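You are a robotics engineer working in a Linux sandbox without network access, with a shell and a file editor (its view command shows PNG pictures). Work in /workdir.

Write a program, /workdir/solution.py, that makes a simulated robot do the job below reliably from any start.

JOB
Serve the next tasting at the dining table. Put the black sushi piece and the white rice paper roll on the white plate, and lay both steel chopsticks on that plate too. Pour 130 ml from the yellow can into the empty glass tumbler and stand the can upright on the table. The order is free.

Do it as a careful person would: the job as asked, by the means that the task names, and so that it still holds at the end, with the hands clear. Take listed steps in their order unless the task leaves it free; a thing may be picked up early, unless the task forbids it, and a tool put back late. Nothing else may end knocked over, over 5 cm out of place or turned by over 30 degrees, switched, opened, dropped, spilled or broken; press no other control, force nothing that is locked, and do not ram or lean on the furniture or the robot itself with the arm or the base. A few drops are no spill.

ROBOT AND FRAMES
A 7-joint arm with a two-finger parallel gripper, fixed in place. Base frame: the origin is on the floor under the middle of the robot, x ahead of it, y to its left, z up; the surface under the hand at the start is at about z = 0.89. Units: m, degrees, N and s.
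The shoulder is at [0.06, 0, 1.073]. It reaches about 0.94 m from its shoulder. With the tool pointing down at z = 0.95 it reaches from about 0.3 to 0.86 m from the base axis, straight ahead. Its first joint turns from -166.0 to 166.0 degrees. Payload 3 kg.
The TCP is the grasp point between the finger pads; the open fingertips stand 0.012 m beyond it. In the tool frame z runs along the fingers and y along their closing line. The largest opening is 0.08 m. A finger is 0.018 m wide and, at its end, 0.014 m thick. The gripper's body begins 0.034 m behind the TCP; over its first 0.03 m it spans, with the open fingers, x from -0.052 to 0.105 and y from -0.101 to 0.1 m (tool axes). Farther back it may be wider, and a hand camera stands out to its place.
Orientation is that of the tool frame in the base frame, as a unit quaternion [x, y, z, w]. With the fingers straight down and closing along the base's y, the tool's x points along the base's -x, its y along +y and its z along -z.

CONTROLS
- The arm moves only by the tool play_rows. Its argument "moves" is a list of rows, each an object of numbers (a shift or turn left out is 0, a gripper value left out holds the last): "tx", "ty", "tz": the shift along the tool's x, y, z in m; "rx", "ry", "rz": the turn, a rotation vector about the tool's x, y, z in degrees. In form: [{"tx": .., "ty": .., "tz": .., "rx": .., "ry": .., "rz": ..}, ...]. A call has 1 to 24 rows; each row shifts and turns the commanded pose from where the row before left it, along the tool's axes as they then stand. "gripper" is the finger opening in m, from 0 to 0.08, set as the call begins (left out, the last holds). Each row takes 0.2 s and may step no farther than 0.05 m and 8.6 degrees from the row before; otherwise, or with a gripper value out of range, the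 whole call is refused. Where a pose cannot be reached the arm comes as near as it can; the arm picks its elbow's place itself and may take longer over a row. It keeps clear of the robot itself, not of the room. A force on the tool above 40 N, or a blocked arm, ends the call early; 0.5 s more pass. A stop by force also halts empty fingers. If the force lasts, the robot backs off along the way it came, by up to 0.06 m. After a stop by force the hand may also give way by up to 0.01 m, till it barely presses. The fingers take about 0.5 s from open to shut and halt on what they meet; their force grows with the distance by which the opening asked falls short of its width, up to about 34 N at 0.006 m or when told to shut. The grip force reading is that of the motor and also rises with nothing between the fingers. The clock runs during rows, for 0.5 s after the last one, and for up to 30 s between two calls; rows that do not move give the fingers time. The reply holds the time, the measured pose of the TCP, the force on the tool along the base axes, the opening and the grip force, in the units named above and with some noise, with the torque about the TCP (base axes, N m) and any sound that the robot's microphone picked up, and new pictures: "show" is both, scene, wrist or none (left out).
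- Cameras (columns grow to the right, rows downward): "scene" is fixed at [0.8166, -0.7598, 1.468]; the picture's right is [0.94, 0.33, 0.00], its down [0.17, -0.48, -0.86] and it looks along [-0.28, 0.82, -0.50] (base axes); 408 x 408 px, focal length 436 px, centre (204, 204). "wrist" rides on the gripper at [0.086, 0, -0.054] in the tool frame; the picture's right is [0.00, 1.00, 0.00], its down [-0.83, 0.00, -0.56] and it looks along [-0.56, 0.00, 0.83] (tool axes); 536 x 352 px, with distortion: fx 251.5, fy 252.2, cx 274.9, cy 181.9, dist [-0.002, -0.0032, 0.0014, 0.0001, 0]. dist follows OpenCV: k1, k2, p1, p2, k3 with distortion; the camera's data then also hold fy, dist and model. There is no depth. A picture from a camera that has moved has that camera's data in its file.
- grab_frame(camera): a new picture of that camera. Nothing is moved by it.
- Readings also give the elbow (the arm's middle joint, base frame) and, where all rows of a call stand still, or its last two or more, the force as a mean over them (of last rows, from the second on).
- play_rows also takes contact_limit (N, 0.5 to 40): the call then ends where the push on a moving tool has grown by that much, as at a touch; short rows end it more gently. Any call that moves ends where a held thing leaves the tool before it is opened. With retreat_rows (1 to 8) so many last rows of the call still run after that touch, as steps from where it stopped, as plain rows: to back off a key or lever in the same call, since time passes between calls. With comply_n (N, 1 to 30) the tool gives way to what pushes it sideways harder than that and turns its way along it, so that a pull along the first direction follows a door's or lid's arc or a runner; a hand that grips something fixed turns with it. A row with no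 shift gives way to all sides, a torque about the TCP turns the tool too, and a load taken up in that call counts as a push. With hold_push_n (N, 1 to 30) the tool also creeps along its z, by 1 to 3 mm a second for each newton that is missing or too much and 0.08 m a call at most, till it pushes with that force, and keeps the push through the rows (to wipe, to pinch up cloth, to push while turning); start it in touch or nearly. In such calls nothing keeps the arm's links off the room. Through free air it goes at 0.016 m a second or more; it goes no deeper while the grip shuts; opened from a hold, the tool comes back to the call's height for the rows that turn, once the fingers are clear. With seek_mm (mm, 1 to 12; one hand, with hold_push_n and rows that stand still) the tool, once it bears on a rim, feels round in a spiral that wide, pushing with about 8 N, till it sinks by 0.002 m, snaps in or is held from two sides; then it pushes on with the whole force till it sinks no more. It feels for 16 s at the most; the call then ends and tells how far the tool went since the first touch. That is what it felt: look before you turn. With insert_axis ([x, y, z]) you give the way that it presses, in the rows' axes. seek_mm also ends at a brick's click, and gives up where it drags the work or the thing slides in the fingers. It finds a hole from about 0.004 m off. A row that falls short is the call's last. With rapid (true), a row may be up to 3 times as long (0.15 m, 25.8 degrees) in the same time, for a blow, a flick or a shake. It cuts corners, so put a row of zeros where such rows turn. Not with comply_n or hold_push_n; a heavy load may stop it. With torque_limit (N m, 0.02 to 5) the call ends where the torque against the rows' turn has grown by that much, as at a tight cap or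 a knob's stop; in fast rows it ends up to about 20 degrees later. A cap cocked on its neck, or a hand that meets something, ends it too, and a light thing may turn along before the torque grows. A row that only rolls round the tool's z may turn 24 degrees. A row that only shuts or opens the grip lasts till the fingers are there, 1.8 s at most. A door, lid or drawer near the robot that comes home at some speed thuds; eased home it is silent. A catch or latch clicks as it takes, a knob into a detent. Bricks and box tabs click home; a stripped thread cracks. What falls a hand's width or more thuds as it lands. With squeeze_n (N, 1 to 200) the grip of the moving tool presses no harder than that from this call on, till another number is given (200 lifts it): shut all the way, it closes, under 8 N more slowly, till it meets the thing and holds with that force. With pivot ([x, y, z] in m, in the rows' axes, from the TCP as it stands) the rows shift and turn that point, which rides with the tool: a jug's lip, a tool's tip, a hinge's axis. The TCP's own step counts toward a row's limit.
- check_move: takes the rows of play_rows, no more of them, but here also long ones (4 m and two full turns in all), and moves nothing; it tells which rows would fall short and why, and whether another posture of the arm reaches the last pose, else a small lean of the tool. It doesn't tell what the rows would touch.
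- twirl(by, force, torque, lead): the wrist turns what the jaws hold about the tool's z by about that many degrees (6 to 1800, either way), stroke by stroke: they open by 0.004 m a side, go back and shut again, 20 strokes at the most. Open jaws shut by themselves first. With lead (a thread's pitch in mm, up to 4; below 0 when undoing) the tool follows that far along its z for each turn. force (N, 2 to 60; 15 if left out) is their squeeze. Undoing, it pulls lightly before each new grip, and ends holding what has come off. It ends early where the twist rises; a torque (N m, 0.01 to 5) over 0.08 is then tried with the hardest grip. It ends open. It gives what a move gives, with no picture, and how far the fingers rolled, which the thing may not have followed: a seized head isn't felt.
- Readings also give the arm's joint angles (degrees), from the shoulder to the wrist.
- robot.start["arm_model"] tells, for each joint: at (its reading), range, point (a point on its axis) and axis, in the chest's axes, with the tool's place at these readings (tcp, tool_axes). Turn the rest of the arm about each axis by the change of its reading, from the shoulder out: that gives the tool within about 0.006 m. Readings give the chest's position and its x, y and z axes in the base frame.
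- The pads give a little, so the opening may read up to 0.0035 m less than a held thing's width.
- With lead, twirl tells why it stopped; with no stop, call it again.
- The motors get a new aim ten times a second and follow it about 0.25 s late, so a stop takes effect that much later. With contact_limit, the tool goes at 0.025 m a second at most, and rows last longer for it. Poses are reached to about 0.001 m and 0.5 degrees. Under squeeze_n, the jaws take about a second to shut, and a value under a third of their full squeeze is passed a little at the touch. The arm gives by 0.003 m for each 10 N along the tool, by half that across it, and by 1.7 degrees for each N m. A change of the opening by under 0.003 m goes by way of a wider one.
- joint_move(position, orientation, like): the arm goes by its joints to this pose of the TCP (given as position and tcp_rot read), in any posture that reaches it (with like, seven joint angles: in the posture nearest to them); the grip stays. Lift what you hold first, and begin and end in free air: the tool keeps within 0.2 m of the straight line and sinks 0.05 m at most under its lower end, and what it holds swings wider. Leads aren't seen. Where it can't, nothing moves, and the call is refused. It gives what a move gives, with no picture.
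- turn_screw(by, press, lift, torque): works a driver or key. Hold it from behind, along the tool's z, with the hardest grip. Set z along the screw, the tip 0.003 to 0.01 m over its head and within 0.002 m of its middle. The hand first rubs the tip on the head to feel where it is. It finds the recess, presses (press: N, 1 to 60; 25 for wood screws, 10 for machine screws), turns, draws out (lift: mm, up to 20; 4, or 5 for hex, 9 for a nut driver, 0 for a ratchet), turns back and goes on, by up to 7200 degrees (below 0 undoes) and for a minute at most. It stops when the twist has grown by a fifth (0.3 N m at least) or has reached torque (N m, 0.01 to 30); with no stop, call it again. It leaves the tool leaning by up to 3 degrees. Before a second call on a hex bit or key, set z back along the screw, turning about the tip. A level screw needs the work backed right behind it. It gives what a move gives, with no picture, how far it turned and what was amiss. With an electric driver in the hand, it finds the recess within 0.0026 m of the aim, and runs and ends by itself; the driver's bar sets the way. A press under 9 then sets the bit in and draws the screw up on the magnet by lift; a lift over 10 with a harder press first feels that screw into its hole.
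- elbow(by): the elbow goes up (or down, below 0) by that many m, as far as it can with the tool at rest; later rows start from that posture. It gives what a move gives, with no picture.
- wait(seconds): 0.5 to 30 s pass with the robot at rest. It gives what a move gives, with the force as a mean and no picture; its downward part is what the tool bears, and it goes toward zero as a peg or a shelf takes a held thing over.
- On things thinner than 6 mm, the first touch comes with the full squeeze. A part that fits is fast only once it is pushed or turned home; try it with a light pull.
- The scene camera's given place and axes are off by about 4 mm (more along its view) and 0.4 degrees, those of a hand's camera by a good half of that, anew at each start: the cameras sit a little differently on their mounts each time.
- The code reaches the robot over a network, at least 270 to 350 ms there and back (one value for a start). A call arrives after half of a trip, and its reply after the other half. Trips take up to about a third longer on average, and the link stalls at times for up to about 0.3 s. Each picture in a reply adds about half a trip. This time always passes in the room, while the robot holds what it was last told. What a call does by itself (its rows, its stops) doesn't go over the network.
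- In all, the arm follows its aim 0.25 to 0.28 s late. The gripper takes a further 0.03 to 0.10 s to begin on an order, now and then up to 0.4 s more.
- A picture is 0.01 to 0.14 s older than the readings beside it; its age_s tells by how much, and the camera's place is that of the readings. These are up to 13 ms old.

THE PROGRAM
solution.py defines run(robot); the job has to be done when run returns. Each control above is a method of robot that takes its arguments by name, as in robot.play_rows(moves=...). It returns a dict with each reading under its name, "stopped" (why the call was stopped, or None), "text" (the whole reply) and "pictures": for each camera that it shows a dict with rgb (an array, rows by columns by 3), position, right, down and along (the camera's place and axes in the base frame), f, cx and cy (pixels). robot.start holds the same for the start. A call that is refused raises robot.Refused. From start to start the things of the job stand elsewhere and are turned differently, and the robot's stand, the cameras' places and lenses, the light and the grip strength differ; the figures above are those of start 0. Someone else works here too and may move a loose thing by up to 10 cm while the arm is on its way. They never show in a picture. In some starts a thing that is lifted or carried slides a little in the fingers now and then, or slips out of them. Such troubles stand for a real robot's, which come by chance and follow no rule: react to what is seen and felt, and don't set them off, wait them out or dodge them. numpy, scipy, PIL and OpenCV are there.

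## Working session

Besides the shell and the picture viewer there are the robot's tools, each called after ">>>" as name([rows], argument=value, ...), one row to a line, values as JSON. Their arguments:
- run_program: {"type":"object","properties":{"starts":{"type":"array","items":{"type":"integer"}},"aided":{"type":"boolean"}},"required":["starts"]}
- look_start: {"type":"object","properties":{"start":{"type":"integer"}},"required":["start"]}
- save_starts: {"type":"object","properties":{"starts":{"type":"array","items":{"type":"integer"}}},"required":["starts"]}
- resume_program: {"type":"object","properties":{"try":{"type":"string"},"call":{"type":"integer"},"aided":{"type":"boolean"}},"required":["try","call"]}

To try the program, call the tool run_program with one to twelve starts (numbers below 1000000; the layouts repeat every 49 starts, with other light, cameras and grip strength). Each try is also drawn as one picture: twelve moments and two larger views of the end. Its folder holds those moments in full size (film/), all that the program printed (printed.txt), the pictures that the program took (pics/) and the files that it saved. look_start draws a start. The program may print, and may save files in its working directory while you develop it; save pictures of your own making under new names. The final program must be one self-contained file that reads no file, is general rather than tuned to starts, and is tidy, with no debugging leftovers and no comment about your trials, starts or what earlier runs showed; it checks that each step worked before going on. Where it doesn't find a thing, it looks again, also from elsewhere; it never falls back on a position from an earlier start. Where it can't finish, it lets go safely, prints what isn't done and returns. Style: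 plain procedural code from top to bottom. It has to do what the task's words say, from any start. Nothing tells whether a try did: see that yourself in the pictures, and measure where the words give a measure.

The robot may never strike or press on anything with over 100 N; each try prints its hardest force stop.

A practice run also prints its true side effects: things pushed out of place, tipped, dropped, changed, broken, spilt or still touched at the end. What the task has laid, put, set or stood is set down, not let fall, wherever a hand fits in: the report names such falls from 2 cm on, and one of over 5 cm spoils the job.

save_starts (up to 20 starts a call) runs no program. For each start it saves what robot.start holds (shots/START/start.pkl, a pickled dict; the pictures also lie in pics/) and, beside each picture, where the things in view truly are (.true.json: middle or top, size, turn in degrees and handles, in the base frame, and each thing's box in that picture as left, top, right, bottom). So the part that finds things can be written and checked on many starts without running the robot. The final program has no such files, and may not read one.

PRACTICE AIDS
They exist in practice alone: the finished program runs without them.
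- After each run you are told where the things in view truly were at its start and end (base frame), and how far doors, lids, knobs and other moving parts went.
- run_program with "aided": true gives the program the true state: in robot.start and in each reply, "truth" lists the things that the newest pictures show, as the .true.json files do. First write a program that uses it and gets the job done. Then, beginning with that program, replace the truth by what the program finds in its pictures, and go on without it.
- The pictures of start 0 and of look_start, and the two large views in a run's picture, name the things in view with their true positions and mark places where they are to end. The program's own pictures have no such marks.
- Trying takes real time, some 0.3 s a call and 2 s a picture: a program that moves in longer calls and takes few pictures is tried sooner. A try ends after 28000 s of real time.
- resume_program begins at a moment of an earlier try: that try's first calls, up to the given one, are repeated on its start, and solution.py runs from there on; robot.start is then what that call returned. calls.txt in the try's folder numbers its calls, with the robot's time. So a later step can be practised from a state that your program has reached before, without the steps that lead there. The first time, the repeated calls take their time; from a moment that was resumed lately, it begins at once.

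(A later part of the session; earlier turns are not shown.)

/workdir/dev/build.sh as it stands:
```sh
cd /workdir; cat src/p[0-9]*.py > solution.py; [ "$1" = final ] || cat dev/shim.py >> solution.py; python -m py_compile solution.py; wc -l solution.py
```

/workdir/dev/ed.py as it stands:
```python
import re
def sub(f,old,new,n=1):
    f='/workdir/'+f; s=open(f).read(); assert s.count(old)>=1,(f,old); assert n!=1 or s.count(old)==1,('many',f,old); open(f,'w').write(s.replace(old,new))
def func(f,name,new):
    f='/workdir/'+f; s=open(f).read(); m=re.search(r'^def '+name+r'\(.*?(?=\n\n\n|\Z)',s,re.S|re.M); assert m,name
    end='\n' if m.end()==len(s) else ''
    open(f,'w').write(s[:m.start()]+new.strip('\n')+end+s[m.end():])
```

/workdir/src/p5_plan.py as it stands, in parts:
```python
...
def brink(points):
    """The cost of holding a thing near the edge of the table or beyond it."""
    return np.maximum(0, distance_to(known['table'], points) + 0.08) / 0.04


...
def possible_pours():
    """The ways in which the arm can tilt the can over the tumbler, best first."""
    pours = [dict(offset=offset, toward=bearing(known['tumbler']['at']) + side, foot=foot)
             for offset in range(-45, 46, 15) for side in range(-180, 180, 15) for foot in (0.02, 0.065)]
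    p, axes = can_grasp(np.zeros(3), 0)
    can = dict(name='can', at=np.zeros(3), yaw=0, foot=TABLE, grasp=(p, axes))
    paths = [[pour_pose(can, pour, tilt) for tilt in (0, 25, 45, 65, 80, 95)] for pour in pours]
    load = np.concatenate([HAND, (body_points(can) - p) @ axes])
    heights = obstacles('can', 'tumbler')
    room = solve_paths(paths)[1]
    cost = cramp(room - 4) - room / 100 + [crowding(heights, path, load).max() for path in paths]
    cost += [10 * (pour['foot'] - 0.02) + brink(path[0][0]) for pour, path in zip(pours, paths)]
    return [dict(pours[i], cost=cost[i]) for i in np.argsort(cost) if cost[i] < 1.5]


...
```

```bash
cd /workdir; cat src/p3_vision.py; cat dev/t_route.py; cat dev/shim.py
```

```text
# ---------------------------------------------------------------- seeing

def camera_pose(view, mount):
    """Place and axes of the camera, corrected by the shift and turn by which it sits off its mount."""
    axes = np.array([view['right'], view['down'], view['along']]).T
    return view['position'] + axes @ mount[:3], axes @ Rotation.from_rotvec(mount[3:]).as_matrix()


def project(view, points):
    position, axes = camera_pose(view, state['mount'])
    d = (points - position) @ axes
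    depth = np.maximum(d[..., 2], 0.001)
    x, y = np.clip(d[..., 0] / depth, -2, 2), np.clip(d[..., 1] / depth, -2, 2)
    k1, k2, p1, p2, k3 = view['dist']
    r2 = x * x + y * y
    radial = 1 + np.minimum(r2, 2) * (k1 + np.minimum(r2, 2) * (k2 + np.minimum(r2, 2) * k3))
    u = view['cx'] + view['f'] * (x * radial + 2 * p1 * x * y + p2 * (r2 + 2 * x * x))
    v = view['cy'] + view['fy'] * (y * radial + p1 * (r2 + 2 * y * y) + 2 * p2 * x * y)
    return np.stack([u, v], -1).astype(np.float32)


def make_view(picture, hidden):
    """A picture in which the bodies spanned by the given sets of points are blanked out."""
    blank = np.zeros(picture['rgb'].shape[:2], np.uint8)
    for points in hidden:
        cv2.fillConvexPoly(blank, cv2.convexHull(project(picture, points).astype(np.int32)), 1)
    whole = picture['rgb'].astype(np.float32) + 4
    return dict(picture, whole=whole, rgb=np.where(spread(blank, 21)[..., None] > 0, np.float32(np.nan), whole))


def photograph():
    p, axes = pose()
    hidden = finger_points(state['reply']['gripper_width']) + ([state['held']['points']] if state['held'] else [])
    return make_view(call('grab_frame', camera='wrist')['pictures']['wrist'], [p + points @ axes.T for points in hidden])


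def table_tint(views):
    """Colour cast of the camera, taken from the grey table top."""
    rgb = np.concatenate([view['rgb'][::4, ::4].reshape(-1, 3) for view in views])
    colour = rgb / rgb[:, 1:2]
    tint = np.ones(3, np.float32)
    for spread in (0.25, 0.12, 0.06):
        tint = np.median(colour[abs(colour - tint).max(1) < spread], 0)
    return tint


def sample(view, grid):
    """Log brightness, red/green and blue/green at the points of a grid; nan where they are not seen."""
    rgb = cv2.remap(view['rgb'], project(view, grid), None, cv2.INTER_LINEAR, borderValue=(np.nan,) * 3) / state['tint']
    return np.log(rgb.mean(-1)), rgb[..., 0] / rgb[..., 1], rgb[..., 2] / rgb[..., 1]


def is_grey(red, blue):
    return (abs(red - 1) < 0.075) & (abs(blue - 1) < 0.075)


def is_wood(red, blue):
    return (red > 1.07) & (red < 1.26) & (blue > 0.64) & (blue < 0.9)


def is_cardboard(red, blue):
    return (red > 1.24) & (red < 1.45) & (blue > 0.5) & (blue < 0.73)


def is_yellow(red, blue):
    return (blue < 0.72) & (red > 1.02) & (red - 1 < 0.56 * (1 - blue))


def colourful(red, blue):
    """0 for greys and browns, above 0 for reds and purples, below 0 for greens and yellows."""
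    return red - 1 - 0.75 * (1 - blue)


def smooth(image, sigma):
    seen = np.isfinite(image).astype(np.float32)
    return cv2.GaussianBlur(np.nan_to_num(image), (0, 0), sigma) / (cv2.GaussianBlur(seen, (0, 0), sigma) + 1e-6)


def background(light, size):
    """The median around each point: it keeps the edges of areas and drops thin lines."""
    filled = np.where(np.isfinite(light), light, smooth(light, size / 2))
    coded = np.clip((filled - 2.4) * 80, 0, 255).astype(np.uint8)
    return (cv2.medianBlur(coded, int(size) | 1) + 0.5).astype(np.float32) / 80 + 2.4


def spread(image, size):
    """The greatest value around each point."""
    return cv2.dilate(image.astype(np.float32), cv2.getStructuringElement(cv2.MORPH_ELLIPSE, (int(size) | 1,) * 2))


def closed(image, size):
    return -spread(-spread(image, size), size)


def evidence(views, grid, cue):
    """Mean of a cue over the views that see each point of a grid, 0 where none does."""
    total, count = np.zeros(grid.shape[:2], np.float32), np.zeros(grid.shape[:2], np.float32)
    for view in views:
        rows, columns = np.nonzero(np.isfinite(sample(view, grid[::8, ::8])[0]))
        if len(rows):
            part = np.s_[max(8 * rows.min() - 8, 0):8 * rows.max() + 8, max(8 * columns.min() - 8, 0):8 * columns.max() + 8]
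            light, red, blue = sample(view, grid[part])
            total[part] += np.where(np.isfinite(light), cue(light, red, blue), 0)
            count[part] += np.isfinite(light)
    return total / np.maximum(count, 1)


def match(name, grid, allowed, bands, yaws=(0,)):
    """Best place and turn of an outline. A band (image, from, to, weight) scores the image's mean at those distances from it."""
    step = grid[0, 1, 0] - grid[0, 0, 0]
    patch = level_grid((0, 0), np.hypot(*OUTLINE[name][:2]) + max(band[2] for band in bands), step, 0)
    best = dict(name=name, score=-np.inf)
    for yaw in yaws:
        d = outside(name, patch @ direction(yaw), patch @ direction(yaw + 90)).astype(np.float32)
        score = np.where(allowed, 0.0, -9.0)
        for image, lo, hi, weight in bands:
            mask = np.clip(np.minimum(d - lo, hi - d) / step + 0.5, 0, 1)
            score += weight * cv2.filter2D(image, -1, mask / mask.sum(), borderType=cv2.BORDER_CONSTANT)
        i = np.unravel_index(np.argmax(score), score.shape)
        if score[i] > best['score']:
            around = np.s_[max(i[0] - 3, 0):i[0] + 4, max(i[1] - 3, 0):i[1] + 4]
            peak = np.maximum(score[around] - score[i] + 0.15 * abs(score[i]), 0) + 1e-9
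            best.update(at=np.tensordot(peak, grid[around]) / peak.sum(), yaw=float(yaw), score=float(score[i]))
    return best


def window(name, near, radius, step, z, avoid=()):
    """A grid around near, and the places in it where the middle of a thing may be."""
    grid = level_grid(near, radius + OUTLINE[name][0] + 0.02, step, z)
    allowed = (np.linalg.norm((grid - near)[..., :2], axis=-1) < radius) & (reach(grid) < 1.05)
    if 'table' in known:
        allowed &= distance_to(known['table'], grid) < 0
    for thing in avoid:
        allowed &= distance_to(thing, grid) > 0.012
    return grid, allowed


def support(points):
    """Height of what a thing rests on at these places."""
    z = np.where(distance_to(known['board'], points) < 0, BOARD, TABLE)
    return np.where(distance_to(known['plate'], points) < 0, PLATE_FLOOR, z)


def resting_height(name, p):
    z = float(support(p))
    return PLATE_RIM if name == 'chopstick' and z == PLATE_FLOOR else z if name in ('chopstick', 'sushi', 'roll') else TABLE


def see_board(views, near, radius):
    grid, allowed = window('board', near, radius, 0.006, BOARD)
    wood = evidence(views, grid, lambda light, red, blue: is_wood(red, blue))
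    return match('board', grid, allowed, [(wood, -0.03, 0, 1), (wood, 0, 0.03, -1)], np.arange(0, 180, 2))


def see_table(views, near, radius):
    grid, allowed = window('table', near, radius, 0.012, TABLE)
    grey = evidence(views, grid, lambda light, red, blue: 2 * is_grey(red, blue) - 1)
    return match('table', grid, allowed, [(grey, -0.06, 0, 0.5), (grey, 0, 0.06, -0.5)], np.arange(0, 180, 1.5))


def see_plate(views, near, radius, avoid=()):
    step = 0.003 if radius > NEARBY else 0.001
    grid, allowed = window('plate', near, radius, step, PLATE_RIM, avoid)
    edge = evidence(views, grid, lambda light, red, blue: np.clip((light - smooth(light, 0.008 / step)) / 0.15, -1, 1))
    return match('plate', grid, allowed, [(edge, -0.006, 0, 0.5), (edge, 0, 0.006, -0.5)])


def see_tumbler(views, near, radius, avoid=()):
    step = 0.0015 if radius > NEARBY else 0.001
    grid, allowed = window('tumbler', near, radius, step, TUMBLER_RIM, [known['board'], known['plate'], *avoid])
    rim = evidence(views, grid, lambda light, red, blue: np.minimum(abs(light - background(light, 0.011 / step)) / 0.15, 1))
    return match('tumbler', grid, allowed, [(rim, -0.001, 0.001, 1), (rim, 0.003, 0.008, -0.7), (rim, -0.008, -0.003, -0.3)])


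def see_can(views, near, radius, avoid=()):
    step = 0.002 if radius > NEARBY else 0.0007
    grid, allowed = window('can', near, radius, step, CAN_TOP, avoid)
    yellow = evidence(views, grid, lambda light, red, blue: is_yellow(red, blue))
    return dict(match('lid', grid, allowed, [(yellow, 0, 0.004, 1), (yellow, -0.008, 0, -1)]), name='can')


def see_chopstick(views, near, radius, avoid=()):
    step, foot = (0.003, TABLE) if radius > NEARBY else (0.0015, resting_height('chopstick', near))
    grid, allowed = window('chopstick', near, radius, step, foot + 0.003, avoid)

    def on_plain_ground(light, red, blue):
        ground = background(light, 0.02 / step)
        even = spread(ground, 0.014 / step) + spread(-ground, 0.014 / step) < 0.3
        plain = is_grey(smooth(red, 0.006 / step), smooth(blue, 0.006 / step)) | (foot == BOARD)
        return even * plain * np.minimum(abs(light - ground) / 0.12, 1)

    line = evidence(views, grid, on_plain_ground)
    return match('chopstick', grid, allowed, [(line, -1, 0, 1), (line, 0.006, 0.013, -1)], np.arange(0, 180, 900 * step))


def see_sushi(views, near, radius, avoid=()):
    step = 0.003 if radius > NEARBY else 0.001
    grid, allowed = window('sushi', near, radius, step, 0.02, avoid)
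    under = support(grid)
    grid[..., 2] += under

    def dark_or_speckled(light, red, blue):
        dark = smooth(light, 0.02 / step) - light > 0.5
        speckled = smooth(abs(light - smooth(light, 0.002 / step)), 0.001 / step) > 0.09
        return closed(dark | speckled | (abs(colourful(red, blue)) > 0.12), 0.007 / step)

    body = evidence(views, grid, dark_or_speckled)
    busy = np.maximum(body, (under == BOARD) * evidence(views, grid, lambda light, red, blue: ~is_wood(red, blue)))
    green = evidence(views, grid, lambda light, red, blue: spread((red < 1.05) & (blue < 0.8), 0.04 / step))
    purple = evidence(views, grid, lambda light, red, blue: spread((red > 1.3) & (blue > 1.15), 0.04 / step))
    bands = [(body + 0.4 * green * purple, -1, 0, 1), (body, 0, 0.004, -0.3), (busy, 0.005, 0.02, -1.2)]
    return match('sushi', grid, allowed, bands, np.arange(0, 180, 10))


def see_roll(views, near, radius, avoid=()):
    step = 0.003 if radius > NEARBY else 0.0015
    grid, allowed = window('roll', near, radius, step, 0.028, avoid)
    under = support(grid)
    grid[..., 2] += under

    def pale(margin):
        return evidence(views, grid, lambda light, red, blue: (
            (red < 1.08) & (blue > 0.86) & (light > smooth(light, 0.04 / step) + margin)))

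    filling = evidence(views, grid, lambda light, red, blue: abs(colourful(red, blue)) > 0.1)
    leaves = evidence(views, grid, lambda light, red, blue: spread((red < 0.87) & (blue < 0.85) & (blue > 0.6), 0.06 / step))
    shade = evidence(views, grid, lambda light, red, blue: np.clip((smooth(light, 0.008 / step) - light) / 0.1, 0, 1))
    shade *= (under == PLATE_FLOOR) * (1 - filling)
    body = np.select([under == BOARD, under == TABLE], [pale(-0.25), pale(0.2)])
    body = closed(np.maximum(body, filling * leaves), 0.008 / step)
    bands = [(body, -1, 0, 1), (body, 0.002, 0.014, -1), (leaves, -1, 0, 0.4), (shade, 0, 0.007, 0.7), (shade, -1, -0.002, -0.7)]
    return match('roll', grid, allowed, bands, np.arange(0, 180, 5))


def see_opening(views, can):
    """Direction from the middle of the lid to its hole, which is dark and plain and lies across from the ring pull."""
    patch = level_grid((0, 0), 0.022, 0.0005, 0)
    grid, lid = patch + at_height(can['at'], CAN_TOP - 0.002), np.linalg.norm(patch, axis=-1) < 0.021
    dark = evidence(views, grid, lambda light, red, blue: np.clip((np.nanmedian(light) - light) / 0.2, -1, 1))
    busy = evidence(views, grid, lambda light, red, blue: np.minimum(abs(light - smooth(light, 4)) / 0.08, 1))

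    def score(yaw):
        along, across = patch @ direction(yaw), patch @ direction(yaw + 90)
        size = np.hypot((along - 0.013) / 0.007, across / 0.0105)
        hole, border = size < 0.8, lid & (size > 1.15) & (size < 1.7)
        pull = lid & (along < 0.002) & (abs(across) < 0.008)
        return dark[hole].mean() - dark[border].mean() + busy[pull].mean() - busy[hole].mean()

    return max(np.arange(0, 360, 3.0), key=score)


def see_slide(view):
    """By what angle the held can has swung between the fingers since they shut, and how far its lid has moved."""
    can, step = state['held'], 0.0006
    first, lid, hinge = can['view'], at_height(can['at'], CAN_TOP), can['first grasp'][1][:, 1]
    far_wall = 0.033 * np.cross(UP, hinge) - np.outer([0.012, 0.11], UP)

    def edges(rgb, half, turn, drop):
        light = sample(dict(first, rgb=rgb), lid + level_grid((0, 0), half, step, -drop) @ turn.T)[0]
        return np.nan_to_num(np.minimum(abs(light - smooth(light, 1.7)) / 0.08, 1) - 0.3)

    def yellow_below(rgb):
        """For each row of a picture, by how much yellow prevails from there down in the middle columns."""
        rgb = rgb[:, round(first['cx']) - 20:round(first['cx']) + 20] / state['tint']
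        return np.cumsum(is_yellow(rgb[..., 0] / rgb[..., 1], rgb[..., 2] / rgb[..., 1]).mean(1)[::-1] - 0.4)[::-1]

    disc = np.linalg.norm(level_grid((0, 0), 0.029, step, 0), axis=-1) < 0.029
    before, yellow = edges(first['whole'], 0.029, np.eye(3), 0) * disc, yellow_below(view['whole'])
    rows = np.arange(len(yellow))
    top = project(first, lid + far_wall)[:, 1].min()
    misplaced = np.argmax(np.where(abs(rows - top) < 12, yellow_below(first['whole']), -np.inf)) - top
    fits = []
    for swing, drop in itertools.product(np.arange(-12, 35, 2), np.arange(-0.004, 0.021, 0.002)):
        turn = spin(swing, hinge)
        scores = cv2.matchTemplate(edges(view['whole'], 0.029 + 30 * step, turn, drop), before, cv2.TM_CCORR_NORMED)
        row, column = np.unravel_index(np.argmax(scores), scores.shape)
        slide = turn @ [(column - 30) * step, (row - 30) * step, -drop]
        top = project(first, lid + slide + far_wall @ turn.T)[:, 1].min() + misplaced
        fits.append((scores.max() + 0.01 * np.interp(top, rows, yellow), swing, slide))
    return max(fits, key=lambda fit: fit[0])[1:]


def fit_mount(views, plate):
    """The camera's shift and turn on its mount under which all views show the plate in one place."""
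    rim = plate['at'] + 0.105 * direction(np.arange(0, 360, 10))[None]
    rays = []
    for view in views:
        seen = see_plate([view], plate['at'], 0.02)
        if np.isfinite(sample(view, rim)[0]).mean() > 0.8 and seen['score'] > SURE['plate']:
            position, axes = camera_pose(view, state['mount'])
            rays.append((view, (seen['at'] - position) @ axes))

    def misfit(x):
        poses = [camera_pose(view, x[:6]) for view, _ in rays]
        ends = [p + axes @ ray * (PLATE_RIM - p[2]) / (axes @ ray)[2] for (p, axes), (_, ray) in zip(poses, rays)]
        return np.r_[np.ravel([end[:2] - x[6:] for end in ends]) / 0.0005, x[:3] / 0.0025, x[3:6] / 0.004]

    return least_squares(misfit, np.r_[np.zeros(6), plate['at'][:2]], x_scale=0.001, loss='soft_l1').x[:6]


def map_heights(views):
    """Notes how high whatever stands on the table may be, cell by cell."""
    grid = level_grid(known['table']['at'], 0.85, CELL, 0)

    def in_all_views(z, cue):
        return evidence(views, grid + z * UP, cue) > 0.85

    on_board = distance_to(known['board'], grid) < 0
    fine = level_grid(known['table']['at'], (len(grid) // 2) * CELL, CELL / 3, CUTLERY_TOP)
    lines = evidence(views, fine, lambda light, red, blue: np.minimum(abs(light - background(light, 17)) / 0.15, 1))
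    cutlery = spread(smooth(lines, 1.2), 3)[::3, ::3] > 0.48
    clutter = in_all_views(TABLE + 0.01, lambda light, red, blue: ~is_grey(red, blue) | (abs(light - background(light, 21)) > 0.35))
    food = on_board & in_all_views(BOARD + 0.025, lambda light, red, blue: ~is_wood(red, blue))
    boxes = ~on_board & in_all_views(TABLE + 0.09, lambda light, red, blue: is_cardboard(red, blue))
    boxes = spread(-spread(-closed(boxes, 3), 3), 5) > 0
    state['grid'] = grid
    state['fixed'] = np.select([boxes, food, on_board, clutter, cutlery], [BOX_TOP, FOOD_TOP, BOARD, CLUTTER_TOP, CUTLERY_TOP], TABLE)


SEE = {'plate': see_plate, 'tumbler': see_tumbler, 'can': see_can, 'chopstick': see_chopstick, 'sushi': see_sushi, 'roll': see_roll}
exec(open('/workdir/dev/lib.py').read())
ims=[];lab=[]
for a in sys.argv[1:]:
    L=dload(a); V=[dview(L,n) for n in range(8)]; dview(L,11); state['blocked']=[]; map_heights(V); [remember(k,known[k]) for k in list(known) if 'foot' in known[k]]
    Tc=[t for e in L for t in e['truth'] or [] if t['name']=='sparkling water can'][0]
    im=cv2.resize(cv2.applyColorMap(g8(np.sqrt(obstacles()-.89),0,.4),cv2.COLORMAP_JET),None,fx=3,fy=3,interpolation=cv2.INTER_NEAREST)
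    def px(p): c=(p-state['grid'][0,0])[:2]/CELL; return int(3*c[0]+1),int(3*(len(state['grid'])-1-c[1])+1)
    out=[]
    for key in (*SLOTS,'can'):
        thing=known[key]; t0=time.time()
        if key=='can':
            pours=possible_pours(); thing=dict(thing,opening=bearing(thing['at'])); g=can_grasps(thing,pours)
        else: g=serving_grasps(thing)
        (p,ax),_,c=g[0]; t1=time.time()
        state['held']=h=dict(as_held(thing,(p,ax)),width={'can':.064,'roll':.046,'sushi':.02}.get(key,.003)); note_grasp(p,ax)
        state['reply']=dict(position=p+.018*UP,tcp_rot=Rotation.from_matrix(ax).as_quat())
        if key=='can':
            f=pours_for(pours,thing['opening']-azimuth_of(ax)); goal=pour_pose(h,f[0],0) if f else standing_poses(pours)[0][0]; out.append(f"foot {f and f[0]['foot']} n{len(pours)}")
        else:
            goals=slot_poses(key,h,h['grasp'],state['layout']); goal=goals[np.argmin(cramp(solve(goals)[1])+crowding(obstacles(key),goals)+[abs(heading(*q)-heading(p,ax))/400 for q in goals])]
        way=route(goal,.02); t2=time.time()
        z=np.array([w[0][2] for w in way])-(p[2]-thing['foot'])-TABLE
        d=(p-thing['at'])@spin(thing['yaw'])
        out.append(f"{key[:2]} c{c:.1f} p{np.degrees(np.arcsin(-ax[2,2])):.0f} sh{d[0]*1000:.0f} as{d[1]*1000:.0f} sk{wrap(2*(azimuth_of(ax)-thing['yaw']))/2:.0f} n{len(way)} z{z.max()*1000:.0f} room{solve(way)[1].min():.0f} t{t1-t0:.0f}/{t2-t1:.0f} |")
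        for w,zz in zip(way,z): cv2.circle(im,px(w[0]),2,(255,255,255) if zz<.025 else (0,255,0) if zz<.045 else (0,0,0),-1)
        for q in HAND[::3]: im[px(p+ax@q)[::-1]]=(255,0,255)
        if key!='can': remember(key,dict(thing,at=known['plate']['at']+spin(state['layout'])@np.r_[SLOTS[key],0],yaw=state['layout']))
    print(a,*out); ims.append(im[40:520,20:560]); lab.append(a)
mont(ims,'/workdir/dev/m1.png',3,1,lab)


# ======== development shim
import pickle, time, traceback
np.set_printoptions(precision=4, suppress=True, linewidth=200)
_LOG = []
def _say(*a):
    print('%6.1f' % state['reply'].get('t', 0), *a, file=open('log.txt', 'a'))
def _short(x):
    if isinstance(x, dict) and 'at' in x: return f"{x.get('key', x['name'])} {x['at'][:2]} yaw {x['yaw']:.0f} sc {x['score']:.2f}" + (f" open {x['opening']:.0f}" if 'opening' in x else '')
    if isinstance(x, (list, tuple)): return f'<{len(x)}>'
    return str(x)[:90]
def _wrap(name):
    f = globals()[name]
    def g(*a, **k):
        try: r = f(*a, **k)
        except Trouble as e:
            if not hasattr(e, 'said'): e.said = 1; _say('TROUBLE in', name, e, pose()[0], state['reply']['gripper_width'])
            raise
        if name == 'see_slide':
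            t = [t for t in _LOG[-1]['truth'] or [] if 'can' in t['name']]
            _say('   slide', f'n{len(_LOG)-1}', r[0], (r[1] @ state['held']['first grasp'][1] * 1000).round(), *([((np.array(t[0]['centre']) - pose()[0]) @ pose()[1] * 1000).round(), 'true tilt', t[0]['tilt']] if t else []), state['reply']['gripper_width'])
        elif name == 'see_plate' and a[2] == 0.02: pass
        elif name.startswith('see_'): _say('  ', name, f'[{len(a[0])}v n{len(_LOG)-1}]', _short(r))
        elif name in ('serving_grasps', 'can_grasps'): _say(name, len(r), *[(g[0].round(3).tolist(), round(float(np.degrees(np.arcsin(-g[1][2, 2])))), round(float(heading(*g))), round(float(c), 2)) for g, j, c in r[:1]])
        elif name == 'weigh': _say('weigh', a, round(r, 3), round((r - state.get('full', r)) / .00981, 1), 'tilt %.1f' % state.get('_tilt', 0))
        elif name == 'tilting': state['_tilt'] = a[1]
        elif name == 'follow' and r and k.get('contact_limit') and len(a[0]) > 1: _say('TOUCH', pose()[0], state['reply']['ft_force'], state['reply']['gripper_width'])
        elif name not in ('follow',): _say(name, *[_short(x) for x in a], '->', _short(r), pose()[0], state['reply']['gripper_width'], state['reply']['finger_force'] if name == 'pick' else '')
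        return r
    globals()[name] = g
for _n in 'see_plate see_tumbler see_can see_chopstick see_sushi see_roll see_slide locate pick carry lower_to_touch serve weigh tilting serving_grasps can_grasps choose_layout stand_can follow is_unmoved pour_portion serve_drink tilt_dry check_tumbler learn_table possible_pours'.split(): _wrap(_n)
SEE = {k: globals()['see_' + k] for k in SEE}
_call = call
def call(control, **k):
    try: r = _call(control, **k)
    except Trouble as e: _say('REFUSED', e); raise
    if r.get('stopped') and 'as much as was asked' not in r['stopped']: _say('STOP', control, r['stopped'])
    if 'sound' in r['text'].lower() or 'thud' in r['text']: _say('SOUND', [l for l in r['text'].split('\n') if 'sound' in l.lower() or 'thud' in l])
    if control == 'check_move' and 'would fall short' in r: _say('CHECK', r['text'][:200].replace('\n', ' '))
    if control == 'grab_frame':
        h = state['held']
        _LOG.append(dict(pic=r['pictures']['wrist'], pose=pose(), width=state['reply']['gripper_width'], held=h and h['points'], t=state['reply'].get('t'), truth=r.get('truth'), known={k: dict(v, view=None) for k, v in known.items()}))
    return r
_run = run
def run(robot):
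    try: _run(robot)
    finally:
        pickle.dump(dict(log=_LOG, **{k: state.get(k) for k in ('mount', 'tint', 'fixed', 'grid', 'layout', 'arm', 'axis')}), open('dev.pkl', 'wb'))
```

```bash
cd /workdir; cat > /tmp/e4.py <<'EOF'
exec(open('/workdir/dev/ed.py').read())
sub('src/p5_plan.py', """    cost += [10 * (pour['foot'] - 0.02) + brink(path[0][0]) for pour, path in zip(pours, paths)]
    return [dict(pours[i], cost=cost[i]) for i in np.argsort(cost) if cost[i] < 1.5]
""", """    risk = np.array([10 * (pour['foot'] - 0.02) + 0.5 * brink(path[0][0]) for pour, path in zip(pours, paths)])
    return [dict(pours[i], cost=cost[i] + risk[i]) for i in np.argsort(cost + risk) if cost[i] < 1.5]
""")
EOF
python /tmp/e4.py; ls runs; ls dev/prep; python dev/t_route.py 013_start32 016_start9 016_start14
```

```text
003_start0
004_start0
005_start1
005_start10
005_start11
005_start13
005_start2
005_start3
005_start4
005_start5
005_start6
005_start7
005_start8
005_start9
006_start0
006_start11
006_start2
006_start3
006_start4
006_start5
006_start6
006_start9
007_start2
007_start21
007_start26
007_start32
007_start4
007_start7
008_start0
008_start12
008_start14
008_start15
008_start16
008_start17
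008_start18
008_start19
008_start20
008_start21
008_start22
008_start9
009_start0
009_start1
009_start2
010_start0
010_start2
011_start0
012_start0
012_start2
013_start1
013_start14
013_start19
013_start22
013_start3
013_start32
013_start4
013_start5
013_start6
013_start7
013_start8
013_start9
014_start10
014_start20
015_start14
015_start5
015_start7
016_start14
016_start19
016_start29
016_start5
016_start7
016_start9
017_start10
017_start20
017_start8
013_start32 ch c0.0 p90 sh0 as0 sk0 n21 z40 room17 t3/1 | ch c0.0 p90 sh0 as0 sk0 n15 z45 room20 t3/1 | su c0.0 p90 sh0 as0 sk0 n27 z75 room14 t0/1 | ro c0.6 p82 sh0 as0 sk0 n30 z75 room17 t1/1 | foot 0.02 n25 ca c0.8 p45 sh1 as-4 sk-71 n51 z26 room13 t1/3 |
016_start9 ch c0.0 p90 sh0 as0 sk0 n26 z40 room15 t2/0 | ch c2.4 p62 sh-9 as18 sk25 n35 z43 room26 t2/3 | su c0.3 p90 sh0 as0 sk0 n22 z75 room31 t1/0 | ro c0.7 p72 sh0 as0 sk0 n29 z75 room17 t1/2 | foot 0.02 n61 ca c-0.1 p45 sh-0 as-4 sk88 n29 z26 room18 t3/5 |
016_start14 ch c0.8 p70 sh0 as0 sk0 n52 z40 room15 t3/1 | ch c1.6 p70 sh-20 as27 sk0 n29 z45 room16 t4/1 | su c0.8 p80 sh0 as0 sk0 n29 z75 room11 t0/2 | ro c3.3 p65 sh0 as0 sk0 n44 z75 room10 t1/6 | foot 0.02 n155 ca c-0.2 p45 sh-1 as-4 sk69 n31 z26 room33 t3/7 |ls: cannot access 'dev/prep': No such file or directory
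```

```bash
cd /workdir; bash dev/build.sh
```

```text
1360 solution.py
```

>>> run_program(starts=[32,21,16,13,14,22], aided=true)

```text
start 32: the program ran to its end; ended at 973 s after 299 calls; force stops 0; side effects: none; picture: runs/018_start32/film.png
truly, at the start (base frame, m): steel chopstick middle [0.607, -0.138, 0.893], turned -121.0 degrees; side plate middle [0.42, 0.085, 0.9], turned -55.0 degrees; steel chopstick middle [0.586, -0.043, 0.893], turned 52.0 degrees; sushi piece middle [0.657, 0.185, 0.958]; rice paper roll middle [0.759, 0.31, 0.966]; sparkling water can middle [0.45, 0.791, 0.95], turned -162.0 degrees; tumbler middle [0.175, 0.168, 0.936], turned -62.0 degrees
truly, at the end (base frame, m): steel chopstick middle [0.472, 0.112, 0.913], turned -61.0 degrees; side plate middle [0.42, 0.085, 0.9], turned -55.0 degrees; steel chopstick middle [0.448, 0.101, 0.913], turned 118.0 degrees; sushi piece middle [0.426, 0.029, 0.91]; rice paper roll middle [0.39, 0.099, 0.918]; sparkling water can middle [0.3, 0.301, 0.95], turned -18.0 degrees; tumbler middle [0.175, 0.168, 0.936], turned -62.0 degrees; pickled cabbage bit middle [0.559, 0.247, 0.949], turned -45.0 degrees; pickled cabbage bit middle [0.579, 0.241, 0.948], turned -45.0 degrees; pickled cabbage bit middle [0.512, 0.303, 0.95], turned -45.0 degrees; dessert takeaway box left flap middle [0.814, 0.072, 0.98], turned to 88.0 degrees (shut 0.0, open 100.0); bamboo serving board middle [0.667, 0.337, 0.917], turned -40.0 degrees
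truly, parts that move: ring pull turns from 0 (shut) to 80 (open) degrees: 16 at the start, 15.9 to 16 on the way, 15.9 at the end; dessert takeaway box left flap turns from 0 (shut) to 100 (open) degrees: 88 at the start, 88 to 88 on the way, 88 at the end; dessert takeaway box front flap turns from 0 (shut) to 100 (open) degrees: 100 at the start, 100 to 100 on the way, 100 at the end; lasagne takeaway box left flap turns from 0 (shut) to 100 (open) degrees: 90 at the start, 90 to 90 on the way, 90 at the end; dessert takeaway box back flap turns from 0 (shut) to 100 (open) degrees: 86 at the start, 86 to 86 on the way, 86 at the end; dessert takeaway box right flap turns from 0 (shut) to 100 (open) degrees: 104 at the start, 104 to 104 on the way, 104 at the end; lasagne takeaway box front flap turns from 0 (shut) to 100 (open) degrees: 84 at the start, 84 to 84 on the way, 84 at the end; lasagne takeaway box back flap turns from 0 (shut) to 100 (open) degrees: 62 at the start, 62 to 62 on the way, 62 at the end
Poured 129 ml by weight.

start 21: the program ran to its end; ended at 1321 s after 374 calls; force stops 0; side effects: none; picture: runs/018_start21/film.png
truly, at the start (base frame, m): steel chopstick middle [0.481, -0.592, 0.893], turned -2.0 degrees; side plate middle [0.371, -0.162, 0.9], turned -32.0 degrees; steel chopstick middle [0.428, -0.433, 0.893], turned 114.0 degrees; sushi piece middle [0.645, -0.384, 0.958]; rice paper roll middle [0.805, -0.368, 0.966]; sparkling water can middle [0.801, 0.04, 0.95], turned 79.0 degrees; tumbler middle [0.291, 0.046, 0.936], turned 162.0 degrees; pickled cabbage bit middle [0.626, -0.198, 0.95], turned -90.0 degrees; pickled cabbage bit middle [0.62, -0.271, 0.949], turned -90.0 degrees; ring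 pull middle [0.803, 0.049, 1.012], turned to 16.0 degrees (shut 0.0, open 80.0); courgette lasagne middle [0.796, -0.149, 0.963]; teaspoon middle [0.625, 0.03, 0.897], turned 6.0 degrees; nut cheese crumb middle [0.754, -0.229, 0.951], turned -90.0 degrees
truly, at the end (base frame, m): steel chopstick middle [0.404, -0.158, 0.913], turned 92.0 degrees; side plate middle [0.371, -0.162, 0.9], turned -32.0 degrees; steel chopstick middle [0.43, -0.156, 0.913], turned 92.0 degrees; sushi piece middle [0.352, -0.215, 0.911]; rice paper roll middle [0.345, -0.137, 0.918]; sparkling water can middle [0.449, 0.055, 0.95], turned -50.0 degrees; tumbler middle [0.291, 0.046, 0.936], turned 162.0 degrees; pickled cabbage bit middle [0.626, -0.198, 0.95], turned -90.0 degrees
truly, parts that move: ring pull turns from 0 (shut) to 80 (open) degrees: 16 at the start, 1.7 to 16 on the way, 1.7 at the end; dessert takeaway box left flap turns from 0 (shut) to 100 (open) degrees: 88 at the start, 88 to 88 on the way, 88 at the end; dessert takeaway box front flap turns from 0 (shut) to 100 (open) degrees: 100 at the start, 100 to 100 on the way, 100 at the end; dessert takeaway box back flap turns from 0 (shut) to 100 (open) degrees: 86 at the start, 86 to 86 on the way, 86 at the end; dessert takeaway box right flap turns from 0 (shut) to 100 (open) degrees: 104 at the start, 104 to 104 on the way, 104 at the end; lasagne takeaway box front flap turns from 0 (shut) to 100 (open) degrees: 84 at the start, 84 to 84 on the way, 84 at the end; lasagne takeaway box left flap turns from 0 (shut) to 100 (open) degrees: 90 at the start, 90 to 90 on the way, 90 at the end
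Trouble: the chopstick slipped out of the fingers.
Trouble: the can slid in the fingers.
Trouble: the can slipped out of the fingers.
Poured 130 ml by weight.

start 16: the program ran to its end; ended at 1274 s after 347 calls; force stops 0; side effects: none; picture: runs/018_start16/film.png
truly, at the start (base frame, m): steel chopstick middle [0.635, -0.047, 0.893], turned 134.0 degrees; side plate middle [0.339, 0.089, 0.9], turned 154.0 degrees; steel chopstick middle [0.539, -0.187, 0.893], turned 99.0 degrees; sushi piece middle [0.657, 0.185, 0.958]; rice paper roll middle [0.759, 0.31, 0.966]; sparkling water can middle [0.453, 0.765, 0.95], turned 36.0 degrees; tumbler middle [0.214, 0.245, 0.936], turned 152.0 degrees; pickled cabbage bit middle [0.559, 0.247, 0.949], turned -45.0 degrees; pickled cabbage bit middle [0.512, 0.303, 0.95], turned -45.0 degrees; nut cheese crumb middle [0.624, 0.371, 0.951], turned -45.0 degrees
truly, at the end (base frame, m): steel chopstick middle [0.353, 0.118, 0.913], turned 152.0 degrees; side plate middle [0.34, 0.089, 0.9], turned 154.0 degrees; steel chopstick middle [0.35, 0.148, 0.913], turned -26.0 degrees; sushi piece middle [0.374, 0.046, 0.91]; rice paper roll middle [0.306, 0.083, 0.918]; sparkling water can middle [0.193, 0.379, 0.95], turned 125.0 degrees; tumbler middle [0.214, 0.245, 0.936], turned 152.0 degrees; bamboo serving board middle [0.667, 0.337, 0.917], turned -40.0 degrees; teaspoon middle [0.35, 0.463, 0.897], turned 51.0 degrees; courgette lasagne middle [0.597, 0.457, 0.963]; brown paper liner middle [0.618, 0.453, 0.945]
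truly, parts that move: ring pull turns from 0 (shut) to 80 (open) degrees: 16 at the start, 15.9 to 16 on the way, 15.9 at the end; dessert takeaway box left flap turns from 0 (shut) to 100 (open) degrees: 88 at the start, 88 to 88 on the way, 88 at the end; dessert takeaway box front flap turns from 0 (shut) to 100 (open) degrees: 100 at the start, 100 to 100 on the way, 100 at the end; dessert takeaway box back flap turns from 0 (shut) to 100 (open) degrees: 86 at the start, 86 to 86 on the way, 86 at the end; dessert takeaway box right flap turns from 0 (shut) to 100 (open) degrees: 104 at the start, 104 to 104 on the way, 104 at the end; lasagne takeaway box left flap turns from 0 (shut) to 100 (open) degrees: 90 at the start, 90 to 90 on the way, 90 at the end
Poured 130 ml by weight.

start 13: the program ran to its end; ended at 1058 s after 304 calls; force stops 0; side effects: none; picture: runs/018_start13/film.png
truly, at the start (base frame, m): steel chopstick middle [0.36, -0.597, 0.893], turned -156.0 degrees; side plate middle [0.338, -0.183, 0.9], turned -42.0 degrees; steel chopstick middle [0.39, -0.793, 0.893], turned -57.0 degrees; sushi piece middle [0.595, -0.434, 0.958]; rice paper roll middle [0.755, -0.418, 0.966]; sparkling water can middle [0.623, 0.081, 0.95], turned 13.0 degrees; tumbler middle [0.353, 0.156, 0.936], turned -176.0 degrees; pickled cabbage bit middle [0.57, -0.321, 0.949], turned -90.0 degrees; pickled cabbage bit middle [0.576, -0.248, 0.95], turned -90.0 degrees
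truly, at the end (base frame, m): steel chopstick middle [0.371, -0.134, 0.913], turned -33.0 degrees; side plate middle [0.338, -0.183, 0.9], turned -42.0 degrees; steel chopstick middle [0.357, -0.157, 0.913], turned 147.0 degrees; sushi piece middle [0.369, -0.231, 0.91]; rice paper roll middle [0.303, -0.19, 0.918]; sparkling water can middle [0.45, 0.066, 0.95], turned -61.0 degrees; tumbler middle [0.353, 0.156, 0.936], turned -176.0 degrees; pickled cabbage bit middle [0.576, -0.248, 0.95], turned -90.0 degrees
truly, parts that move: ring pull turns from 0 (shut) to 80 (open) degrees: 16 at the start, 15.9 to 16 on the way, 15.9 at the end; dessert takeaway box left flap turns from 0 (shut) to 100 (open) degrees: 88 at the start, 88 to 88 on the way, 88 at the end; dessert takeaway box front flap turns from 0 (shut) to 100 (open) degrees: 100 at the start, 100 to 100 on the way, 100 at the end; dessert takeaway box right flap turns from 0 (shut) to 100 (open) degrees: 104 at the start, 104 to 104 on the way, 104 at the end; dessert takeaway box back flap turns from 0 (shut) to 100 (open) degrees: 86 at the start, 86 to 86 on the way, 86 at the end; lasagne takeaway box front flap turns from 0 (shut) to 100 (open) degrees: 84 at the start, 84 to 84 on the way, 84 at the end; lasagne takeaway box left flap turns from 0 (shut) to 100 (open) degrees: 90 at the start, 90 to 90 on the way, 90 at the end; lasagne takeaway box right flap turns from 0 (shut) to 100 (open) degrees: 100 at the start, 100 to 100 on the way, 100 at the end
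Poured 132 ml by weight.

start 14: the program ran to its end; ended at 1371 s after 397 calls; force stops 0; side effects: none; picture: runs/018_start14/film.png
truly, at the start (base frame, m): steel chopstick middle [0.521, 0.125, 0.893], turned -61.0 degrees; side plate middle [0.238, 0.209, 0.9], turned 108.0 degrees; steel chopstick middle [0.572, -0.144, 0.893], turned -73.0 degrees; sushi piece middle [0.657, 0.185, 0.958]; rice paper roll middle [0.759, 0.31, 0.966]; sparkling water can middle [0.548, 0.661, 0.95], turned 24.0 degrees; tumbler middle [0.057, 0.371, 0.936], turned 121.0 degrees; dessert takeaway box front flap middle [0.838, -0.036, 0.982], turned to 100.0 degrees (shut 0.0, open 100.0); dessert takeaway box left flap middle [0.814, 0.072, 0.98], turned to 88.0 degrees (shut 0.0, open 100.0); pickled cabbage bit middle [0.579, 0.241, 0.948], turned -45.0 degrees; pickled cabbage bit middle [0.559, 0.247, 0.949], turned -45.0 degrees
truly, at the end (base frame, m): steel chopstick middle [0.233, 0.238, 0.913], turned 15.0 degrees; side plate middle [0.242, 0.205, 0.9], turned 103.0 degrees; steel chopstick middle [0.224, 0.263, 0.913], turned -164.0 degrees; sushi piece middle [0.294, 0.201, 0.91]; rice paper roll middle [0.225, 0.176, 0.918]; sparkling water can middle [0.193, 0.402, 0.95], turned 0.0 degrees; tumbler middle [0.057, 0.371, 0.936], turned 121.0 degrees; ring pull middle [0.202, 0.402, 1.012], turned to 15.9 degrees (shut 0.0, open 80.0); teaspoon middle [0.35, 0.463, 0.897], turned 51.0 degrees; pickled cabbage bit middle [0.559, 0.247, 0.949], turned -45.0 degrees; pickled cabbage bit middle [0.579, 0.241, 0.948], turned -45.0 degrees; courgette lasagne middle [0.597, 0.458, 0.963]
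truly, parts that move: dessert takeaway box front flap turns from 0 (shut) to 100 (open) degrees: 100 at the start, 100 to 100 on the way, 100 at the end; dessert takeaway box left flap turns from 0 (shut) to 100 (open) degrees: 88 at the start, 88 to 88 on the way, 88 at the end; ring pull turns from 0 (shut) to 80 (open) degrees: 16 at the start, 15.9 to 16 on the way, 15.9 at the end; dessert takeaway box right flap turns from 0 (shut) to 100 (open) degrees: 104 at the start, 104 to 104 on the way, 104 at the end; dessert takeaway box back flap turns from 0 (shut) to 100 (open) degrees: 86 at the start, 86 to 86 on the way, 86 at the end; lasagne takeaway box front flap turns from 0 (shut) to 100 (open) degrees: 84 at the start, 84 to 84 on the way, 84 at the end; lasagne takeaway box left flap turns from 0 (shut) to 100 (open) degrees: 90 at the start, 90 to 90 on the way, 90 at the end
Trouble: the chopstick slipped out of the fingers.
Trouble: the fingers did not get hold of the chopstick.
Poured 130 ml by weight.

start 22: the program ran to its end; ended at 1153 s after 305 calls; force stops 0; side effects: none; picture: runs/018_start22/film.png
truly, at the start (base frame, m): steel chopstick middle [0.422, -0.463, 0.893], turned 179.0 degrees; side plate middle [0.438, -0.267, 0.9], turned -70.0 degrees; steel chopstick middle [0.376, -0.706, 0.893], turned 93.0 degrees; sushi piece middle [0.695, -0.384, 0.958]; rice paper roll middle [0.855, -0.368, 0.966]; sparkling water can middle [0.725, 0.161, 0.95], turned 26.0 degrees; tumbler middle [0.404, 0.108, 0.936], turned -36.0 degrees; pickled cabbage bit middle [0.676, -0.198, 0.95], turned -90.0 degrees; pickled cabbage bit middle [0.67, -0.271, 0.949], turned -90.0 degrees; teaspoon middle [0.675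, 0.03, 0.897], turned 6.0 degrees; ring pull middle [0.733, 0.165, 1.012], turned to 16.0 degrees (shut 0.0, open 80.0); nut cheese crumb middle [0.803, -0.229, 0.951], turned -90.0 degrees; courgette lasagne middle [0.846, -0.149, 0.963]
truly, at the end (base frame, m): steel chopstick middle [0.394, -0.231, 0.913], turned -127.0 degrees; side plate middle [0.442, -0.267, 0.9], turned -73.0 degrees; steel chopstick middle [0.417, -0.249, 0.913], turned 52.0 degrees; sushi piece middle [0.487, -0.241, 0.91]; rice paper roll middle [0.447, -0.302, 0.918]; sparkling water can middle [0.506, 0.009, 0.95], turned -53.0 degrees; tumbler middle [0.404, 0.108, 0.936], turned -36.0 degrees; pickled cabbage bit middle [0.676, -0.198, 0.95], turned -90.0 degrees; pickled cabbage bit middle [0.679, -0.289, 0.948], turned -90.0 degrees; bamboo serving board middle [0.81, -0.284, 0.917], turned -86.0 degrees; courgette lasagne middle [0.846, -0.149, 0.963]; brown paper liner middle [0.857, -0.167, 0.945]; dessert takeaway box left flap middle [0.726, -0.575, 0.98], turned to 88.0 degrees (shut 0.0, open 100.0); chocolate cookie sandwich middle [0.85, -0.457, 0.965]
truly, parts that move: ring pull turns from 0 (shut) to 80 (open) degrees: 16 at the start, 15.9 to 16 on the way, 15.9 at the end; dessert takeaway box left flap turns from 0 (shut) to 100 (open) degrees: 88 at the start, 88 to 88 on the way, 88 at the end; dessert takeaway box front flap turns from 0 (shut) to 100 (open) degrees: 100 at the start, 100 to 100 on the way, 100 at the end; dessert takeaway box back flap turns from 0 (shut) to 100 (open) degrees: 86 at the start, 86 to 86 on the way, 86 at the end; lasagne takeaway box left flap turns from 0 (shut) to 100 (open) degrees: 90 at the start, 90 to 90 on the way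, 90 at the end; dessert takeaway box right flap turns from 0 (shut) to 100 (open) degrees: 104 at the start, 104 to 104 on the way, 104 at the end
Poured 129 ml by weight.
```

```bash
cd /workdir; grep -v "see_\|is_unmoved" runs/018_start21/log.txt | cut -c1-210 | sed -n '1,200p' | grep -n "TROUBLE\|STOP\|TOUCH\|slide\|pick\|carry\|stand_can\|SOUND\|can" | cut -c1-200
```

```text
7: 108.5 pick chopstick 1 [ 0.43   -0.4369] yaw 115 sc 0.77 <729> -> None [ 0.4295 -0.4369  0.9199] 0.0039 12.8
8: 126.8 carry <2> -> 0 [ 0.4296 -0.16    0.9422] 0.0039 
16: 202.6 pick chopstick 2 [ 0.4788 -0.5913] yaw 178 sc 0.65 <635> -> None [ 0.479  -0.5919  0.9199] 0.0038 12.7
17: 213.8 STOP play_rows stopped in row 16: the held thing left the tool; the commanded pose is now the measured one
18: 215.6 TROUBLE in follow the chopstick slipped out of the fingers [ 0.4494 -0.4648  0.9221] 0.0
23: 274.4 pick chopstick 2 [ 0.4468 -0.489 ] yaw 49 sc 0.78 <755> -> None [ 0.4474 -0.4885  0.921 ] 0.0039 12.9
24: 295.3 carry <2> -> 0 [ 0.4037 -0.1602  0.9419] 0.0039 
31: 362.3 pick sushi [ 0.6455 -0.3817] yaw 50 sc 1.20 <44> -> None [ 0.6451 -0.3819  0.9809] 0.0215 3.6
32: 384.8 carry <2> -> 0 [ 0.3524 -0.2145  0.949 ] 0.0215 
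39: 449.4 pick roll [ 0.8046 -0.3679] yaw 170 sc 1.25 <61> -> None [ 0.8045 -0.367   0.9959] 0.0459 3.4
40: 483.1 carry <2> -> 0 [ 0.3484 -0.1358  0.9802] 0.0459 
46: 526.3 locate can -> can [0.8017 0.0395] yaw 0 sc 0.45 open 255 [ 0.7786 -0.0686  1.1104] 0.0801 
47: 526.3 can_grasps 72 ([0.8, 0.043, 0.988], 45, 120, 0.98)
48: 547.9 pick can [0.8017 0.0395] yaw 0 sc 0.45 open 255 <72> -> None [0.7993 0.0423 1.0064] 0.0643 24.4
49: 555.3 TOUCH [0.7464 0.0526 1.0152] [0.2, -0.6, 0.0] 0.0652
50: 555.3    slide n54 0 [-14.  -1.  14.] [-42.   1.  49.] true tilt 1 0.0652
51: 555.3 TROUBLE in carry the can slid in the fingers [0.7464 0.0526 1.0152] 0.0652
52: 555.3    slide n55 -4 [-14.   0.  15.] [-42.   1.  49.] true tilt 1 0.0652
53: 566.0 STOP play_rows stopped in row 6: the held thing left the tool; the commanded pose is now the measured one
54: 567.8 TROUBLE in follow the can slipped out of the fingers [0.7469 0.0518 1.0341] 0.0
57: 589.9 locate can -> can [0.7443 0.0455] yaw 0 sc 0.43 open 237 [0.7389 0.1621 1.1104] 0.0797 
58: 589.9 can_grasps 79 ([0.744, 0.049, 0.988], 45, 97, 0.83)
59: 608.7 pick can [0.7443 0.0455] yaw 0 sc 0.43 open 237 <79> -> None [0.7428 0.0498 1.0058] 0.0643 24.0
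60: 635.9 carry <9> <9> -> 0 [ 0.3413 -0.0487  1.0551] 0.0642 
61: 635.9    slide n62 -2 [-1.  0.  2.] [-24.   0.  31.] true tilt 1 0.0642
65: 736.6    slide n64 12 [-7.  0.  0.] [-17.   1.  37.] true tilt 38 0.0634
67: 750.4    slide n66 10 [-5.  0. -1.] [-17.   2.  38.] true tilt 60 0.0634
69: 765.0    slide n67 10 [-5. -0. -1.] [-18.   1.  38.] true tilt 64 0.0634
71: 779.6    slide n68 10 [-7.  0. -0.] [-16.   0.  39.] true tilt 66 0.0632
73: 794.4    slide n69 10 [-6.  0. -2.] [-15.   1.  39.] true tilt 70 0.0632
75: 809.1    slide n70 10 [-8. -1. -0.] [-16.   0.  39.] true tilt 74 0.0632
77: 824.2    slide n71 16 [-5. -0. -3.] [-15.   0.  39.] true tilt 78 0.0632
79: 838.4    slide n72 16 [-5. -0. -3.] [-15.  -0.  39.] true tilt 82 0.0631
82: 883.5    slide n73 16 [-7. -0. -1.] [-15.  -0.  39.] true tilt 84 0.0631
86: 989.7    slide n74 16 [-7. -0. -1.] [-15.   0.  40.] true tilt 84 0.0631
90:1095.6    slide n75 16 [-7. -0. -1.] [-15.   0.  39.] true tilt 84 0.0631
94:1204.5    slide n76 12 [-9.  0. -1.] [-14.  -0.  40.] true tilt 42 0.0631
97:1212.6    slide n77 20 [-8.  0. -2.] [-14.   1.  40.] true tilt 10 0.0631
98:1228.8 carry <243> -> 0 [0.4532 0.0539 1.0134] 0.0631 
99:1228.8    slide n78 20 [-8.  0. -1.] [-14.  -0.  41.] true tilt 1 0.0631
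101:1247.9 stand_can -> None [0.4824 0.0542 1.0995] 0.0801 
103:1252.9 locate can -> can [0.4494 0.0545] yaw 0 sc 0.39 open 132 [0.5153 0.1421 1.1104] 0.0801 
```

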